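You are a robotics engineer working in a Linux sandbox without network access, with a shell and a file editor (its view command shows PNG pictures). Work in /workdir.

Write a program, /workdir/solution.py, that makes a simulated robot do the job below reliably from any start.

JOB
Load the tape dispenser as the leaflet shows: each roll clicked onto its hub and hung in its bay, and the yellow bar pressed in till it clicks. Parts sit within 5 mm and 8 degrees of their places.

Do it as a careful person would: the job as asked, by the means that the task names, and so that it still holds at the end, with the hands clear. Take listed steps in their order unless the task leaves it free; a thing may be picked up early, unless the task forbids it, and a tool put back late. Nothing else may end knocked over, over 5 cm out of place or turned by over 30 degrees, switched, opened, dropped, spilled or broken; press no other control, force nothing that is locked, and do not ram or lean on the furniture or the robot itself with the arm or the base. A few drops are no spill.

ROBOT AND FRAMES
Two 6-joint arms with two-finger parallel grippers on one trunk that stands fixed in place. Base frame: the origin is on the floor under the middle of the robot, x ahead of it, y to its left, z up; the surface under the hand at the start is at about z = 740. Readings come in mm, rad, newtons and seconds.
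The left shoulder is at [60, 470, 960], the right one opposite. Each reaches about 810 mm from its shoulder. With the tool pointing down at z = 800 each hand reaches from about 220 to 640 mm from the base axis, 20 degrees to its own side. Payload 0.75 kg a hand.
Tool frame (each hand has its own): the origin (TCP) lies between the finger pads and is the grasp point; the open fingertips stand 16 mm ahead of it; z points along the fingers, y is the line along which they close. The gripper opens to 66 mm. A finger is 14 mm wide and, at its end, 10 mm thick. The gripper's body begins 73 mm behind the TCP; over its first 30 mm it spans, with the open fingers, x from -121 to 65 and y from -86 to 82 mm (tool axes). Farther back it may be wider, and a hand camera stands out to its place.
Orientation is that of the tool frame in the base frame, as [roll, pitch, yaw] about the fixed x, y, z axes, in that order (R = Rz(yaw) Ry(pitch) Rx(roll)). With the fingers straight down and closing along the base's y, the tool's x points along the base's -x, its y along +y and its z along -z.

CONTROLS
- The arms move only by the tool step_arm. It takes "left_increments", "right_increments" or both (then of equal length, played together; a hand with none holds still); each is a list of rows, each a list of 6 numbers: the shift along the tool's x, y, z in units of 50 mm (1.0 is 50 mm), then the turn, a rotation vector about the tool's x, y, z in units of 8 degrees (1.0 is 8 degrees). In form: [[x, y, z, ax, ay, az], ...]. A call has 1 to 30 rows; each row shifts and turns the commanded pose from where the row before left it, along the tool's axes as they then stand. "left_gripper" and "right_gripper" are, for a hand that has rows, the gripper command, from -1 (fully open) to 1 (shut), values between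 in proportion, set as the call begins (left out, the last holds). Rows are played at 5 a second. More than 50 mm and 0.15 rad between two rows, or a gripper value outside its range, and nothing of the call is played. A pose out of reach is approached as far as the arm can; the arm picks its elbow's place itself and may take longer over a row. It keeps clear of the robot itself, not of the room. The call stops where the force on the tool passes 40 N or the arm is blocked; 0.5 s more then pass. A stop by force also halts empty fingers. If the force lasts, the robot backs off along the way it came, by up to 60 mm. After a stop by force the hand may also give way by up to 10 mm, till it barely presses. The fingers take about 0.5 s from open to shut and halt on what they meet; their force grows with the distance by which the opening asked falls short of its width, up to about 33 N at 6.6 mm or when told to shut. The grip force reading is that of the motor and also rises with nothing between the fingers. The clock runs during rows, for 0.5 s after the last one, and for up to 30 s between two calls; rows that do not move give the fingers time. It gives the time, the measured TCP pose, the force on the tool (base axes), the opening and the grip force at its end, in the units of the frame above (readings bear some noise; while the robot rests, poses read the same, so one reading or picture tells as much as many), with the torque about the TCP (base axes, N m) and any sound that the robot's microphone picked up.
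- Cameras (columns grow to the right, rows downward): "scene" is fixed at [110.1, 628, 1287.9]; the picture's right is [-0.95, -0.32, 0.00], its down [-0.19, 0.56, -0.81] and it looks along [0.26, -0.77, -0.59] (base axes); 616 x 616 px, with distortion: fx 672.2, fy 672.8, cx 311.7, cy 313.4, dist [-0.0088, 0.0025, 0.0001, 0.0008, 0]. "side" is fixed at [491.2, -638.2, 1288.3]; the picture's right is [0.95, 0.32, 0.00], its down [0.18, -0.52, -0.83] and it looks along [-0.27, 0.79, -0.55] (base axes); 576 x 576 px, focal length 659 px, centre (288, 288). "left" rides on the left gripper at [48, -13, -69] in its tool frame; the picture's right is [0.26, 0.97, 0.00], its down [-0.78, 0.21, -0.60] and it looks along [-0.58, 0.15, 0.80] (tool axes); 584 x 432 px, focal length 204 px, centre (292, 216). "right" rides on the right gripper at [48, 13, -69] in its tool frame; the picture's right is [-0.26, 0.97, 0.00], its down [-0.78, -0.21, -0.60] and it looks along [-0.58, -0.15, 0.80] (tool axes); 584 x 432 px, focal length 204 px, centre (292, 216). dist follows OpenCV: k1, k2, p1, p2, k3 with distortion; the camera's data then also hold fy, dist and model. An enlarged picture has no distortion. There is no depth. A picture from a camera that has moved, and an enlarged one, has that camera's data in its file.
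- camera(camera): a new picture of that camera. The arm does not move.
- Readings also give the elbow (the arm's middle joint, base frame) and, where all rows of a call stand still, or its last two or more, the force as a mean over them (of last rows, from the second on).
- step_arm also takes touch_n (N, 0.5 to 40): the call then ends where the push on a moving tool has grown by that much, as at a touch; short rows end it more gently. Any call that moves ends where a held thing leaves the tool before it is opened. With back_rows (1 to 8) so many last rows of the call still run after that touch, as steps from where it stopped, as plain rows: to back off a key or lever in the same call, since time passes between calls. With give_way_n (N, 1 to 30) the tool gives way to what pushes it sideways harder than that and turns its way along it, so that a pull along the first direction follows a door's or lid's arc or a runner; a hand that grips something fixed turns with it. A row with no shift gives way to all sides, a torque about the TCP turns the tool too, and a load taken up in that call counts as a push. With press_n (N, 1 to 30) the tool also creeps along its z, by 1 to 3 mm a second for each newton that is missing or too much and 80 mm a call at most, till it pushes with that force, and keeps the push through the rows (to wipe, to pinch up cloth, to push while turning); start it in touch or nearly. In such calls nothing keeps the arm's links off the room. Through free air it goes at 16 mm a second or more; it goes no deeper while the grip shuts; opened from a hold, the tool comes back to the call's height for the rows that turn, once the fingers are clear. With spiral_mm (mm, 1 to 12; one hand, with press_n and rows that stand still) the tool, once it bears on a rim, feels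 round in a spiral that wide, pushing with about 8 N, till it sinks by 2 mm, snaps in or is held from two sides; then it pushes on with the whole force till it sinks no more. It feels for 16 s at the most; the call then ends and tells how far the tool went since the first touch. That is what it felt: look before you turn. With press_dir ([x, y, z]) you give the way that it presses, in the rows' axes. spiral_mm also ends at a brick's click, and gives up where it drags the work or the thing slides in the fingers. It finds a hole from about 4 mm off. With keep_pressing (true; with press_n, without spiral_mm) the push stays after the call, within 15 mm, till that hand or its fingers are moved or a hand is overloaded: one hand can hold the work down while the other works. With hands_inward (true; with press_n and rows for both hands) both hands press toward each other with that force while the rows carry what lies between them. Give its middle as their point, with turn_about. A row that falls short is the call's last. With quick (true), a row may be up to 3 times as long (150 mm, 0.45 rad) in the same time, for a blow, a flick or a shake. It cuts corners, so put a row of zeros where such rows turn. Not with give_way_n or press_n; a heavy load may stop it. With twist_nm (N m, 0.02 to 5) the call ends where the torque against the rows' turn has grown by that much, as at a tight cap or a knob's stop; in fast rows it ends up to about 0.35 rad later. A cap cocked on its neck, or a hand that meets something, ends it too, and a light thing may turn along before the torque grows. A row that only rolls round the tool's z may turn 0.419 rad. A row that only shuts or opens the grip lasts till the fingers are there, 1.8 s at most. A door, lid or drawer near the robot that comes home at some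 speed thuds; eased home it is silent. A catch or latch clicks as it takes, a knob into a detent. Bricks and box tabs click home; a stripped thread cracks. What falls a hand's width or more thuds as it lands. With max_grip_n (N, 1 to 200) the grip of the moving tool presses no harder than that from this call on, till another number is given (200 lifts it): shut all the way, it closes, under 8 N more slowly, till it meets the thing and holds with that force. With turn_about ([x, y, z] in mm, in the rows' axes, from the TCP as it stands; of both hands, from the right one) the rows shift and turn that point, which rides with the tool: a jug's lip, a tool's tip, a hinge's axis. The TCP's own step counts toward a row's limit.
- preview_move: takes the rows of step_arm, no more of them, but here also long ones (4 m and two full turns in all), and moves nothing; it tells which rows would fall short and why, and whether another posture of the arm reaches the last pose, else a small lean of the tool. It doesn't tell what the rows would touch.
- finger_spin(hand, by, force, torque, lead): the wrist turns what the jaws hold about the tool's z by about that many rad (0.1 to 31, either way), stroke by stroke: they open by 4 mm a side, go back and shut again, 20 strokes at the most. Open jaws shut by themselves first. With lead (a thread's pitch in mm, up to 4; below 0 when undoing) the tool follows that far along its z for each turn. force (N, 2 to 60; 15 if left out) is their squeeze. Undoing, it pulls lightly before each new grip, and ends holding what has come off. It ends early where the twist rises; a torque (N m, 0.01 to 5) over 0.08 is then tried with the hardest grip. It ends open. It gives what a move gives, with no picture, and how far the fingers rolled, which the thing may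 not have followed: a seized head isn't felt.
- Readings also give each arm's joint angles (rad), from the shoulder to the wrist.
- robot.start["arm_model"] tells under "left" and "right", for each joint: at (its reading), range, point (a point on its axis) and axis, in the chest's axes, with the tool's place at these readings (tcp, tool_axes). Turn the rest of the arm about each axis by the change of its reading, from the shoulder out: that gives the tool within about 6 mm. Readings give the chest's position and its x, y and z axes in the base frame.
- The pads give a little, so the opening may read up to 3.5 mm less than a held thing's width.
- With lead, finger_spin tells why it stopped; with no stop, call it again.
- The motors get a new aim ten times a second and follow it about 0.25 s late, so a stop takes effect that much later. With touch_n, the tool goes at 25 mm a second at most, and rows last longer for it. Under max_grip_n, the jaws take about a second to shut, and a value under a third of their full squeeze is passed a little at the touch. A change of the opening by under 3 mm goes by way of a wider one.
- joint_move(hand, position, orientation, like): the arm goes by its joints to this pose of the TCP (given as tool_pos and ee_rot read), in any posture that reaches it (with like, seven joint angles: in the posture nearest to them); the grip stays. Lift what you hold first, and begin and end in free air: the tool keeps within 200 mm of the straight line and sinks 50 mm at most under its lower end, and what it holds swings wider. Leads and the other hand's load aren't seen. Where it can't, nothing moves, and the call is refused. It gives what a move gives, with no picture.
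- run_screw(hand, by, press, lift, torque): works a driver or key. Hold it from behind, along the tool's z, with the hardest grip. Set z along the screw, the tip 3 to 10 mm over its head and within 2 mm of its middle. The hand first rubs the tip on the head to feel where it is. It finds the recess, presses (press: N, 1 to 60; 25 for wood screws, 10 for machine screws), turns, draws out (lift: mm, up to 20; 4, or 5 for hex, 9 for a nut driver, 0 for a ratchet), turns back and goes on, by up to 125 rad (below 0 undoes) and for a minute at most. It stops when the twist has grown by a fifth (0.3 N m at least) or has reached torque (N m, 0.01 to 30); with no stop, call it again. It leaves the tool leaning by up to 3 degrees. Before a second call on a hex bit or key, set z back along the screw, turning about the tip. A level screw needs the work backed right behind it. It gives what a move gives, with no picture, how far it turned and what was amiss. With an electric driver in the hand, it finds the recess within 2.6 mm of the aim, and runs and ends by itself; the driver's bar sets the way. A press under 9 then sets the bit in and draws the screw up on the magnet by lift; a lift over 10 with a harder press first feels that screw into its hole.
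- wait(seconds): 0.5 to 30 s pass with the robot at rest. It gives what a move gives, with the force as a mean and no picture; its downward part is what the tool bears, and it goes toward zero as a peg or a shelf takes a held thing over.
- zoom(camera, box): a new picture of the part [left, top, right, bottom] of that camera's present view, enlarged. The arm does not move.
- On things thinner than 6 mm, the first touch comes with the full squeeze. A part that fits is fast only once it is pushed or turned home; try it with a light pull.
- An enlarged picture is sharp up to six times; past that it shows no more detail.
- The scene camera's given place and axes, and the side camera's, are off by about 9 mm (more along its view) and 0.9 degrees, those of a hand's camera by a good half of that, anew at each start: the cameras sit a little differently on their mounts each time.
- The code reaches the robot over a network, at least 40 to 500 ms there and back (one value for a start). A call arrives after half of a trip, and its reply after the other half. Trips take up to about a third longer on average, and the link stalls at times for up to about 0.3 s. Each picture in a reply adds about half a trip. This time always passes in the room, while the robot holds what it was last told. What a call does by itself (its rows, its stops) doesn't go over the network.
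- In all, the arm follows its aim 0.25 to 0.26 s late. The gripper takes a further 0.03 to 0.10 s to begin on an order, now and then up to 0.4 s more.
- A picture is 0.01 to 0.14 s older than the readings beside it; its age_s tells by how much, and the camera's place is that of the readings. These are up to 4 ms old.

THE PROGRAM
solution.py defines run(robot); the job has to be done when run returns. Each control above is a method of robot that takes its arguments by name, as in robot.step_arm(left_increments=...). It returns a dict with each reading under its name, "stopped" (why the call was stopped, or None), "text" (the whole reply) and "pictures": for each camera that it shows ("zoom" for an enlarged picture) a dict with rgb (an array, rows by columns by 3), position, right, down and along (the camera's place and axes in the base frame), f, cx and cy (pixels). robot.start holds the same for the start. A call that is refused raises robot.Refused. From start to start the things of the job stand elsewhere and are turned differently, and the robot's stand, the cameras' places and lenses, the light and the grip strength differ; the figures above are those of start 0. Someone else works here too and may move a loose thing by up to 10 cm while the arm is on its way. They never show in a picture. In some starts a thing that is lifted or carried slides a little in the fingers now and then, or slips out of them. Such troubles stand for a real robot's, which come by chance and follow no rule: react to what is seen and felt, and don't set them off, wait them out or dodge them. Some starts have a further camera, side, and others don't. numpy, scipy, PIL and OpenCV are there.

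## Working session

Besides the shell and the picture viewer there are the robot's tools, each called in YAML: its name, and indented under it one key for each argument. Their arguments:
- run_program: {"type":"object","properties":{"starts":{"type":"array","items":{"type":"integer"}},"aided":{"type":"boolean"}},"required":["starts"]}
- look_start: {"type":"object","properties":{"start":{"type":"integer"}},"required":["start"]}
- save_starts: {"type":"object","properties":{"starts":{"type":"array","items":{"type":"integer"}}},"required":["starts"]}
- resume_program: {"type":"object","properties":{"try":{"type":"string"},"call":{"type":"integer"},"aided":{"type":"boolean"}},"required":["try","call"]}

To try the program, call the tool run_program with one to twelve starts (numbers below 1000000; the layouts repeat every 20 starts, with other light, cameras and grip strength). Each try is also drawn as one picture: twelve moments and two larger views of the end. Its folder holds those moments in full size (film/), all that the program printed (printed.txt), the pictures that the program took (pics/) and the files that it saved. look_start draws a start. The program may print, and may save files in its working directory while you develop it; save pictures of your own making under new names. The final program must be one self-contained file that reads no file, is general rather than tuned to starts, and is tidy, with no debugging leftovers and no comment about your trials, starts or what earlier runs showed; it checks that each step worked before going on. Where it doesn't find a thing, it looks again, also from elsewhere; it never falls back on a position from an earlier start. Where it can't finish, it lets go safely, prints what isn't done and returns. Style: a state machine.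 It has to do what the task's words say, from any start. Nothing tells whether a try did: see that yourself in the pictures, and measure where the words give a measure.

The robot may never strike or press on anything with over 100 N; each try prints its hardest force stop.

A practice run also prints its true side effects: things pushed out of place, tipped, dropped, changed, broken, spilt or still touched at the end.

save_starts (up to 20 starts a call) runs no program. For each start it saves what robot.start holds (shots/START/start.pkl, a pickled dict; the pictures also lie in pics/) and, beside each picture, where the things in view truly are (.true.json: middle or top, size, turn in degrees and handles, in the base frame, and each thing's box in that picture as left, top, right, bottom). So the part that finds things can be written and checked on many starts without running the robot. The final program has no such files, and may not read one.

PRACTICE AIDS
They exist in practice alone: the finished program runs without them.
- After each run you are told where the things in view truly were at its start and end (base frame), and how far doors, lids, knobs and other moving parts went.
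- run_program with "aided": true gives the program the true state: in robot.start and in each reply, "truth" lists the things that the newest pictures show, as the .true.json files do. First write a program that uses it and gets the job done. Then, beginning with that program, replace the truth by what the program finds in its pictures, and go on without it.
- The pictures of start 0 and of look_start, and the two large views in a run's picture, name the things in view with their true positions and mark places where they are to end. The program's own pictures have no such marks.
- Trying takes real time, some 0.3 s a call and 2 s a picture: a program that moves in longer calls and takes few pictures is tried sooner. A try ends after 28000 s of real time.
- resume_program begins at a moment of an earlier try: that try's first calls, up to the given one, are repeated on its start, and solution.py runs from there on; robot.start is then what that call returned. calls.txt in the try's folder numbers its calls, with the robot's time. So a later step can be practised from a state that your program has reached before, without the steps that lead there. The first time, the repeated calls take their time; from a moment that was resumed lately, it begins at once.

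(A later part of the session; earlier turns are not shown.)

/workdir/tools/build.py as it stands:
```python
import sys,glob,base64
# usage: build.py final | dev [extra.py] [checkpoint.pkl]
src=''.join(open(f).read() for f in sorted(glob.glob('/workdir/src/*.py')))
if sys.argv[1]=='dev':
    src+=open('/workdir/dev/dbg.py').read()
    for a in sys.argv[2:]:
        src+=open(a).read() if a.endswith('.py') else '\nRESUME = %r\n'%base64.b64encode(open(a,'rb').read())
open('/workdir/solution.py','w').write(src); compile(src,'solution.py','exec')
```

```bash
cd /workdir && cat src/30_vision.py src/50_eyes.py
```

```text
# ---------------------------------------------------------------- fitting shapes to pictures

MAT = np.array([83.0, 102.0, 89.5])
NOISE = RANDOM.normal(size=(6000, 6))


def log_colour(rgb):
    """Log red/green, log blue/green and log brightness."""
    return np.log(rgb + 8) @ np.float32([[1, 0, 1 / 3], [-1, -1, 1 / 3], [0, 1, 1 / 3]])


def colour_gains(picture):
    """Factors that give the mat its own colour; the black fingers give the first guess of the camera's cast."""
    rgb = cv2.blur(np.asarray(picture['rgb'], np.float32), (3, 3)).reshape(-1, 3)
    low, high = np.percentile(rgb.sum(1), (8, 22))
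    black = rgb[(rgb.sum(1) >= low) & (rgb.sum(1) <= high)].mean(0) + 1
    gains = (black.mean() / black) ** 0.9
    for _ in range(4):
        is_mat = norm((log_colour(rgb * gains) - log_colour(MAT)) / (0.1, 0.1, 0.8)) < 1
        if is_mat.mean() > 0.015:
            gains = MAT / np.median(rgb[is_mat], 0)
    return gains


class View:
    """One picture, with the maps of colour and of edges that the fits read."""

    def __init__(self, picture, gains):
        self.f, self.centre, self.gains = picture['f'], np.array([picture['cx'], picture['cy']]) - 0.5, gains
        self.rgb = cv2.GaussianBlur(np.float32(picture['rgb'] * gains), (0, 0), 0.7)
        self.size = np.array(self.rgb.shape[1::-1])
        self.colour = log_colour(self.rgb) - log_colour(MAT)
        self.colour[np.median(picture['rgb'], 2) > 248] = WHITE[0]
        self.maps = {}

    def project(self, points):
        return points[..., :2] / np.maximum(points[..., 2:], 1.0) * self.f + self.centre

    def likeness(self, colours):
        """For each pixel, how well it matches one of these colours, from 0 to 1."""
        if colours not in self.maps:
            misfit = np.min([norm((self.colour - mean) / spread) for mean, spread in colours], 0)
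            self.maps[colours] = (1 / (1 + (misfit / 1.3) ** 6)).astype(np.float32)
        return self.maps[colours]

    def mismatch(self, shape, pose):
        """How wrong the colours are at those of a shape's spots that face the camera, from 0 to 1."""
        errors = []
        for colour, there, points in shape.spots:
            seen = carry(pose, points)
            x, y = np.clip(self.project(seen[~shape.hides(pose, seen)]).round(), 0, self.size - 1).astype(int).T
            errors.extend(np.abs(self.likeness((colour,))[y, x] - there))
        return sum(errors) / max(len(errors), 1)

    def ridges(self, blur):
        """For eight directions, how clearly an edge runs across that direction near each pixel."""
        if blur not in self.maps:
            smooth = cv2.GaussianBlur(self.rgb, (0, 0), 1.0)
            smooth_x, smooth_y = (cv2.Sobel(smooth, -1, *order) / 8 for order in ((1, 0), (0, 1)))
            xx, xy, yy = ((a * b).sum(2) / (smooth.mean(2) + 30) ** 2
                          for a, b in ((smooth_x, smooth_x), (smooth_x, smooth_y), (smooth_y, smooth_y)))
            layers = []
            for k in range(8):
                c, s = math.cos(k * math.pi / 8), math.sin(k * math.pi / 8)
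                across = np.maximum(c * c * xx + 2 * c * s * xy + s * s * yy, 0)
                layer = across / (xx + yy + 0.05 ** 2)
                layers.append(cv2.GaussianBlur(layer ** 3, (0, 0), blur))
            self.maps[blur] = np.array(layers)
        return self.maps[blur]

    def nearest_edges(self, pixels, normals, reach):
        """How far along its normal each pixel is from an edge, and how sure that is."""
        steps = np.arange(-3 * reach - 3, 3 * reach + 3.1, 0.5)
        along = normals[:, ::-1] * [-1, 1]
        lines = (pixels[:, None] + steps[:, None] * normals[:, None]).astype(np.float32)
        profile = np.mean([cv2.remap(self.rgb, lines + np.float32(k * along[:, None]), None, cv2.INTER_LINEAR,
                                     borderMode=cv2.BORDER_REPLICATE) for k in (-1.5, 0, 1.5)], 0)
        slope = norm(profile[:, 2:] - profile[:, :-2])
        before, here, after = slope[:, :-2], slope[:, 1:-1], slope[:, 2:]
        peak = 0.25 * (after - before) / np.maximum(2 * here - after - before, 1e-6)
        offset = steps[2:-2] + np.clip(peak, -0.25, 0.25)
        contrast = (here / (profile[:, 2:-2].mean(2) + 30)) ** 2
        weight = ((here >= before) & (here > after)) * contrast / (contrast + 0.09 ** 2)
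        weight *= np.exp(-0.5 * (offset / reach) ** 2) * (0.2 + here / (here.max(1, keepdims=True) + 1e-9))
        total = weight.sum(1)
        return (weight * offset).sum(1) / (total + 1e-9), total / (total + 0.15)


class Outline:
    """Points on the visible edges of a shape, at a pose in the camera's frame."""

    def __init__(self, view, shape, pose, blockers, count):
        self.view, self.shape = view, shape
        start, end = shape.corners[shape.edges.T]
        front = ((shape.sides * (start - inv(pose)[:3, 3])[:, None]).sum(2) < 0).T
        depth = np.minimum(carry(pose, start)[:, 2], carry(pose, end)[:, 2])
        shown = ((front[0] != front[1]) | (front[0] & shape.sharp)) & (depth > 5)
        start, way = start[shown], (end - start)[shown]
        lengths = norm(view.project(carry(pose, start + way)) - view.project(carry(pose, start))).clip(1e-6, 600)
        ends = np.cumsum(lengths)
        marks = np.arange(1.5, lengths.sum(), max(3.0, lengths.sum() / count))
        edge = np.searchsorted(ends, marks)
        points, way = start[edge] + way[edge] * (1 - (ends[edge] - marks) / lengths[edge])[:, None], way[edge]
        seen = carry(pose, points)
        own = ~shape.hides(pose, seen)
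        pixels = view.project(seen)
        free = own & (pixels > 3).all(1) & (pixels < view.size - 4).all(1)
        for other, other_pose in blockers:
            free[free] = ~other.hides(other_pose, seen[free])
        self.points, self.way, self.share = points[free], way[free], free.sum() / max(own.sum(), 1)
        self.pixels, self.normals, self.slopes = self.linearise(pose)
        self.beside = [side * 2.5 * self.normals for side in (1, -1)]
        rays = [np.c_[(self.pixels + step - view.centre) / view.f, np.ones(len(step))] for step in self.beside]
        self.inside = [shape.hides(pose, 3000 * ray) for ray in rays]

    def linearise(self, pose):
        """Pixels, edge normals, and how a twist of the shape moves each pixel along its normal."""
        seen = carry(pose, self.points)
        pixels = self.view.project(seen)
        along = self.view.project(carry(pose, self.points + 1e-3 * self.way)) - pixels
        normals = along[:, ::-1] * [-1, 1] / (norm(along)[:, None] + 1e-12)
        by_depth = -(normals * (pixels - self.view.centre)).sum(1)
        pull = np.c_[normals * self.view.f, by_depth] / seen[:, 2:] @ pose[:3, :3]
        return pixels, normals, np.c_[pull, np.cross(self.points, pull)]

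    def scores(self, pose, twists, blur, most_around=1.0):
        """How well edges and colours agree with the picture after each of these twists.

        The shape's colour counts for it inside the outline and, up to most_around, against it outside.
        """
        view = self.view
        spin = twists[:, None, 3:]
        swing = np.cross(spin, self.points)
        pixels = view.project(carry(pose, self.points + twists[:, None, :3] + swing + np.cross(spin, swing) / 2))

        def index(at):
            at = np.clip(np.rint(at), 0, view.size - 1).astype(int)
            return at[..., 1], at[..., 0]
        direction = np.rint(np.arctan2(self.normals[:, 1], self.normals[:, 0]) * 8 / math.pi).astype(int) % 8
        edges = view.ridges(blur)[(direction, *index(pixels))].mean(1)
        likeness = cv2.GaussianBlur(view.likeness(self.shape.colours), (0, 0), blur / 2)
        found, inside = np.hstack([likeness[index(pixels + step)] for step in self.beside]), np.hstack(self.inside)
        around = 0.25 if self.shape.aloft else np.minimum((found @ ~inside) / max((~inside).sum(), 1), most_around)
        return edges, (found @ inside) / max(inside.sum(), 1) - around


class Fit:
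    """A shape's pose in the camera's frame, refined from a guess, with its covariance and quality."""

    # How many points of the outline are used, and how many pixels each round of refinement reaches.
    WIDE, NEAR = (240, ((7, 5, 4), (3, 2, 1.5, 1.2, 1))), (240, ((3, 3, 2), (2, 1.5, 1.2, 1)))
    FINE = 900, ((2, 1.5, 1.2), (1, 1, 1))

    def __init__(self, view, shape, pose, expected, covariance, blockers, stages=FINE):
        self.pose, self.quality, self.share = pose, 0.0, 0.0
        self.coloured = self.good = self.sure = False
        prior = np.linalg.inv(covariance)
        for reaches in stages[1]:
            outline = Outline(view, shape, self.pose, blockers, stages[0])
            if len(outline.points) < 20:
                return
            for reach in reaches:
                pixels, normals, slopes = outline.linearise(self.pose)
                offsets, weights = view.nearest_edges(pixels, normals, reach)
                weighted = slopes.T * weights / (1.2 * reach) ** 2
                information, pull = weighted @ slopes, weighted @ offsets
                step = np.linalg.solve(information + prior, pull + prior @ to_twist(inv(self.pose) @ expected))
                self.pose = self.pose @ from_twist(step)
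        self.covariance = np.linalg.inv(information + np.diag([1e-4] * 3 + [1.0] * 3))
        self.measured = self.covariance @ (pull - information @ step)
        self.share, self.edge, self.slopes = outline.share, weights.mean(), slopes
        self.colour = outline.scores(self.pose, np.zeros((1, 6)), 1.0, 0.2 if self.edge > 0.7 else 1.0)[1][0]
        self.quality = self.edge + 0.3 * self.colour
        self.coloured = self.colour > (0.12 if shape.aloft or {YELLOW, KRAFT} & set(shape.colours) else 0.3)
        self.good = self.edge > (0.5 if self.coloured else 0.62)
        self.sure = self.coloured and self.edge > 0.5 and self.quality > 0.78


def likely_poses(view, shape, pose, covariance, blockers, tries, keep):
    """The best distinct poses among random draws round a pose, each with its score."""
    outline = Outline(view, shape, pose, blockers, 300)
    if len(outline.points) < 15:
        return []
    root = np.linalg.cholesky(covariance)
    spread = math.sqrt(((outline.slopes @ root) ** 2).sum(1).mean())
    blur = 1.0 if spread < 4 else 2.0 if spread < 12 else 4.0
    twists = NOISE[:tries] * np.linspace(0, 1, tries)[:, None] ** 0.2 * 1.5 @ root.T
    edges, colours = outline.scores(pose, twists, blur)
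    scores, best = edges + 0.5 * colours, []
    for _ in range(keep):
        top = twists[scores.argmax()]
        scores[norm((twists - top) @ outline.slopes.T) < 1.5 * blur * math.sqrt(len(outline.points))] = -9
        for size in (0.3, 0.15, 0.08):
            near = top + np.vstack([np.zeros(6), NOISE[:min(tries // 15, 150)] @ root.T * size])
            edges, colours = outline.scores(pose, near, max(1.0, blur / 2))
            top = near[(edges + 0.5 * colours).argmax()]
        best.append(((edges + 0.5 * colours).max(), pose @ from_twist(top)))
    return best


def best_fit(view, shape, expected, covariance, blockers):
    """Refine the likeliest guesses, then hop about the best, as it may have locked onto a neighbouring edge."""
    def refined(pose, stages):
        return Fit(view, shape, pose, expected, covariance, blockers, stages)
    tries, keep = (1500, 3) if covariance[:3, :3].trace() < 60 else (6000, 6)
    guesses = [expected] + [pose for _, pose in likely_poses(view, shape, expected, covariance, blockers, tries, keep)]
    fits = [refined(pose, stages) for pose in guesses for stages in (Fit.NEAR, Fit.WIDE)]
    best, idle = max(fits, key=lambda fit: fit.quality), 0
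    while best.quality > 0 and idle < 10:
        spread = np.linalg.inv(best.slopes.T @ best.slopes / (9 * len(best.slopes)) + np.linalg.inv(covariance))
        hop = from_twist(np.linalg.cholesky(spread) @ RANDOM.normal(size=6))
        fit = refined(best.pose @ hop, Fit.NEAR if idle % 3 else Fit.WIDE)
        idle = 0 if fit.quality > best.quality + 0.02 else idle + 1
        best = fit if fit.quality > best.quality else best
    return refined(best.pose, Fit.FINE)


def colour_peaks(view, camera, shape, attitudes, favour, keep):
    """Poses on the table where the picture's colours look like the shape: the best attitudes at up to four places."""
    cell, half = 3.0, int(shape.radius / 3.0) + 8
    x, y = np.meshgrid(190 + cell * np.arange(170), -450 + cell * np.arange(320))
    level = TABLE + carry(attitudes[0], shape.corners)[:, 2].mean()
    pixels = view.project(carry(inv(camera), np.dstack([x, y, np.full(x.shape, level)])))
    plan = cv2.remap(view.likeness(shape.colours), pixels.astype(np.float32), None, cv2.INTER_LINEAR)
    plan, layers = plan * np.float32(favour(x, y)), []
    for attitude in attitudes:
        inside = np.zeros((2 * half + 1,) * 2, np.uint8)
        for triangle in (carry(attitude, shape.corners)[shape.triangles, :2] / cell + half).round().astype(np.int32):
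            cv2.fillConvexPoly(inside, triangle, 1)
        around = cv2.dilate(inside, np.ones((13, 13), np.uint8)) - cv2.dilate(inside, np.ones((5, 5), np.uint8))
        layers.append(cv2.filter2D(plan, -1, np.float32(inside / inside.sum() - around / around.sum())))
    layers, peaks = np.array(layers), []
    least = max(0.02, 0.15 * layers.max())
    for _ in range(4):
        peak = np.unravel_index(layers.argmax(), layers.shape)
        if layers[peak] < least:
            break
        near = np.hypot(x - x[peak[1:]], y - y[peak[1:]]) < 0.7 * shape.radius
        local, layers[:, near] = layers[:, near], -1
        peaks += [move(x[near][local[k].argmax()], y[near][local[k].argmax()], TABLE) @ attitudes[k]
                  for k in np.argsort(-local.max(1))[:keep]]
    return peaks


# ---------------------------------------------------------------- looking

RESTING = (1.0, 1.0, 0.2, 0.002, 0.002, 0.02)
SHIFTED = (40.0, 40.0, 0.2, 0.002, 0.002, 0.4)
GRASPED = (2.5, 2.5, 2.5, 0.05, 0.05, 0.05)
ASKEW = (7.0, 7.0, 7.0, 0.15, 0.15, 0.15)
ROUGH = (7.0, 7.0, 6.0, 0.03, 0.03, 0.07)
ENOUGH_SHOWING = 0.2


class Eyes:
    """Takes pictures with the hand cameras and keeps the world up to date."""

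    def __init__(self, robot, world, room, fingers):
        self.robot, self.world, self.room, self.fingers = robot, world, room, fingers
        self.arms, self.things = room.arms, room.things

    def view(self, arm, picture):
        """A whole picture, which also gives the camera's colour balance."""
        arm.whole = View(picture, colour_gains(picture))
        return arm.whole

    def snap(self, arm):
        for each in self.arms:
            self.world.drift(each)
        return self.view(arm, self.robot.camera(camera=arm.side)['pictures'][arm.side])

    def close_up(self, arm, targets):
        """An enlarged picture of shapes, each given with its pose in the camera's frame and its leeway in mm."""
        size, pixels = arm.whole.size, []
        for shape, pose, leeway in targets:
            corners = np.clip(arm.whole.project(carry(pose, shape.corners)), 0, size)
            margin = 8 + leeway * arm.whole.f / norm(pose[:3, 3])
            pixels += [corners.min(0) - margin, corners.max(0) + margin]
        low, high = np.clip(np.min(pixels, 0), 0, size), np.clip(np.max(pixels, 0), 0, size)
        half = size / 2 * np.clip(((high - low) / size).max(), 0.25, 1.0)
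        middle = np.clip((low + high) / 2, half, size - half)
        reply = self.robot.zoom(camera=arm.side, box=[int(v) for v in (*(middle - half), *(middle + half))])
        return View(reply['pictures']['zoom'], arm.whole.gains)

    def blockers(self, arm, ignored, tool=None):
        """What may block the arm's camera, with the tool where it is or at another pose."""
        world = self.world
        here = inv(world.camera(arm))
        there = here if tool is None else inv(tool @ world.mount(arm))
        hands = [(hand_shape(each.opening), (here if each is arm else there) @ world.tool(each)) for each in self.arms]
        return hands + [(thing.shape, (here if thing.holder is arm else there) @ world.pose(thing))
                        for thing in self.things if thing not in ignored and thing.pose is not None]

    def showing(self, arm, thing, tool=None):
        """The share of a thing's outline that is in sight."""
        camera = self.world.camera(arm) if tool is None else tool @ self.world.mount(arm)
        pose = inv(camera) @ self.world.pose(thing)
        return Outline(arm.whole, thing.shape, pose, self.blockers(arm, [thing], tool), 200).share

    def calibrate(self, arm, view):
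        """The fingers in the picture show how the camera sits on the hand. True if they did."""
        self.fingers.shape = fingers_shape(arm.opening)
        self.world.put(self.fingers, self.world.tool(arm), (0.2, 0.1, 0.2, 0.001, 0.001, 0.001), arm)
        expected, covariance = self.world.expect(arm, self.fingers)
        fit = best_fit(view, self.fingers.shape, expected, covariance, [])
        return fit.good and self.world.update(arm, self.fingers, fit, 40)

    def absorb(self, arm, thing, fit, fresh=None):
        """Take in a fit, from a fresh pose and spread if given. If it disagrees, then the thing has shifted."""
        world = self.world
        seats = [inv(world.pose(thing)) @ world.pose(rider) for rider in thing.riders]
        if fresh:
            world.put(thing, *fresh)
        for spread in (np.zeros(6), GRASPED if thing.holder else 3 * np.array(RESTING), ASKEW):
            world.loosen(thing, spread)
            taken = world.update(arm, thing, fit, 35)
            if taken:
                break
        for rider, seat in zip(thing.riders, seats):
            world.put(rider, world.pose(thing) @ seat, GRASPED)
        return taken

    def track(self, arm, view, thing):
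        """Fit a thing near where it should be. True if it was seen there."""
        expected, covariance = self.world.expect(arm, thing)
        shape, blockers = thing.shape.held() if thing.holder else thing.shape, self.blockers(arm, [thing])

        def attempt(slack):
            return best_fit(view, shape, expected, covariance + np.diag(thing.variances(slack)), blockers)
        fit = attempt(GRASPED if thing.holder else 2 * np.array(RESTING))
        if not fit.sure:
            second = attempt(ASKEW)
            fit = second if second.coloured and second.quality > fit.quality + 0.04 else fit
        return fit.good and fit.share > ENOUGH_SHOWING / 2 and self.absorb(arm, thing, fit)

    def look(self, arm, things):
        """Take an enlarged picture of things. Returns those that should be in sight but are not where they were."""
        for each in self.arms:
            self.world.drift(each)
        things = [thing for thing in things if self.showing(arm, thing) > ENOUGH_SHOWING]
        if not things:
            return []
        expectations = [self.world.expect(arm, thing) for thing in things]
        view = self.close_up(arm, [(thing.shape, pose, 3 * math.sqrt(covariance[:3, :3].trace()))
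                                   for thing, (pose, covariance) in zip(things, expectations)])
        return [thing for thing in things if not self.track(arm, view, thing)]

    def search(self, arm, view, thing, blockers, fallen):
        """Likely poses of a thing in a whole picture, the best first. A fallen one may lie anyhow, on anything."""
        camera, shape, favour = self.world.camera(arm), thing.shape, functools.partial(self.room.favour, thing)
        upright = [turn(2, yaw) @ thing.rests[0] for yaw in thing.yaws]
        peaks = colour_peaks(view, camera, shape, upright, favour, 1)
        poses = [pose @ turn(2, spin) for pose in peaks for spin in thing.spins]
        for pose in colour_peaks(view, camera, shape, thing.tumbles, favour, 30) if fallen else []:
            ray = camera[:3, 3] - carry(pose, shape.middle)
            poses += [shifted(pose, ray / ray[2], height) for height in (0, 35, 70)]
        covariance = np.diag(thing.variances(ASKEW if fallen else ROUGH))
        tries, keep = (1500, 2) if len(poses) < 5 else (600, 1)
        poses += [] if thing.pose is None else [self.world.pose(thing)]
        guesses = [guess for pose in poses
                   for guess in likely_poses(view, shape, inv(camera) @ pose, covariance, blockers, tries, keep)]
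        guesses = sorted(guesses, key=lambda guess: -guess[0])[:30 if fallen else 5]
        fits = [Fit(view, shape, pose, pose, covariance, blockers, Fit.NEAR) for _, pose in guesses]
        return [fit.pose for fit in sorted(fits, key=lambda fit: -fit.quality)
                if fit.good and fit.share > (0.35 if fallen else 0.6) and not thing.is_edge_on(fit.pose)]

    def identify(self, arm, thing, poses, blockers, fallen):
        """The best fit in close-ups of a thing at these poses in the camera's frame; None if there is no sure one."""
        camera, shape, worths = self.world.camera(arm), thing.shape, {}
        covariance = np.diag(thing.variances(ASKEW if fallen else np.array(ROUGH) / 2))
        for pose in poses:
            view = self.close_up(arm, [(shape, pose, 10)])
            fits = [best_fit(view, shape, pose, covariance, blockers)]
            fits += [best_fit(view, shape, fits[0].pose @ twin, covariance, blockers) for twin in thing.twins if fallen]
            for fit in fits:
                if fit.sure and (not fallen or self.room.supports(thing, camera @ fit.pose)):
                    worths[fit] = fit.quality - 0.5 * view.mismatch(shape, fit.pose) - 0.3 * thing.is_edge_on(fit.pose)
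            if worths and not fallen:
                break
        return max(worths, key=worths.get, default=None)

    def adopt(self, arm, thing, fit):
        """Start afresh on a thing from a fit, taking it to rest on the table where it looks so."""
        pose = self.world.camera(arm) @ fit.pose
        rest = max(thing.rests, key=lambda each: (pose @ inv(each))[2, 2])
        footing, spread = pose @ inv(rest), 3 * np.array(ASKEW)
        if not thing.tumbles or footing[2, 2] > 0.975 and abs(footing[2, 3] - TABLE) < (14 if arm.placed else 40):
            footing[2, 3] = TABLE
            pose, spread = aligned(footing, 2, UP) @ rest, (np.reshape(SHIFTED, (2, 3)) @ np.abs(rest[:3, :3])).ravel()
        return self.absorb(arm, thing, fit, (pose, spread))

    def detect(self, arm, view, thing, fallen):
        """Search a whole picture for a thing and make sure in a close-up. True if it was found."""
        blockers = self.blockers(arm, [thing, *thing.riders])
        fit = self.identify(arm, thing, self.search(arm, view, thing, blockers, fallen)[:3], blockers, fallen)
        return fit is not None and not thing.is_edge_on(fit.pose) and self.adopt(arm, thing, fit)

    def examine(self, arm, thing):
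        """Make sure from close by which way up a fallen thing lies. True if that could be seen."""
        self.snap(arm)
        expected, middle = self.world.expect(arm, thing)[0], thing.shape.middle
        fit = self.identify(arm, thing, [expected], self.blockers(arm, [thing]), True)
        if fit is None or norm(carry(fit.pose, middle) - carry(expected, middle)) > 25:
            return False
        return self.adopt(arm, thing, fit)
```

```bash
cd /workdir && python tools/build.py dev
```

```text
(no output)
```

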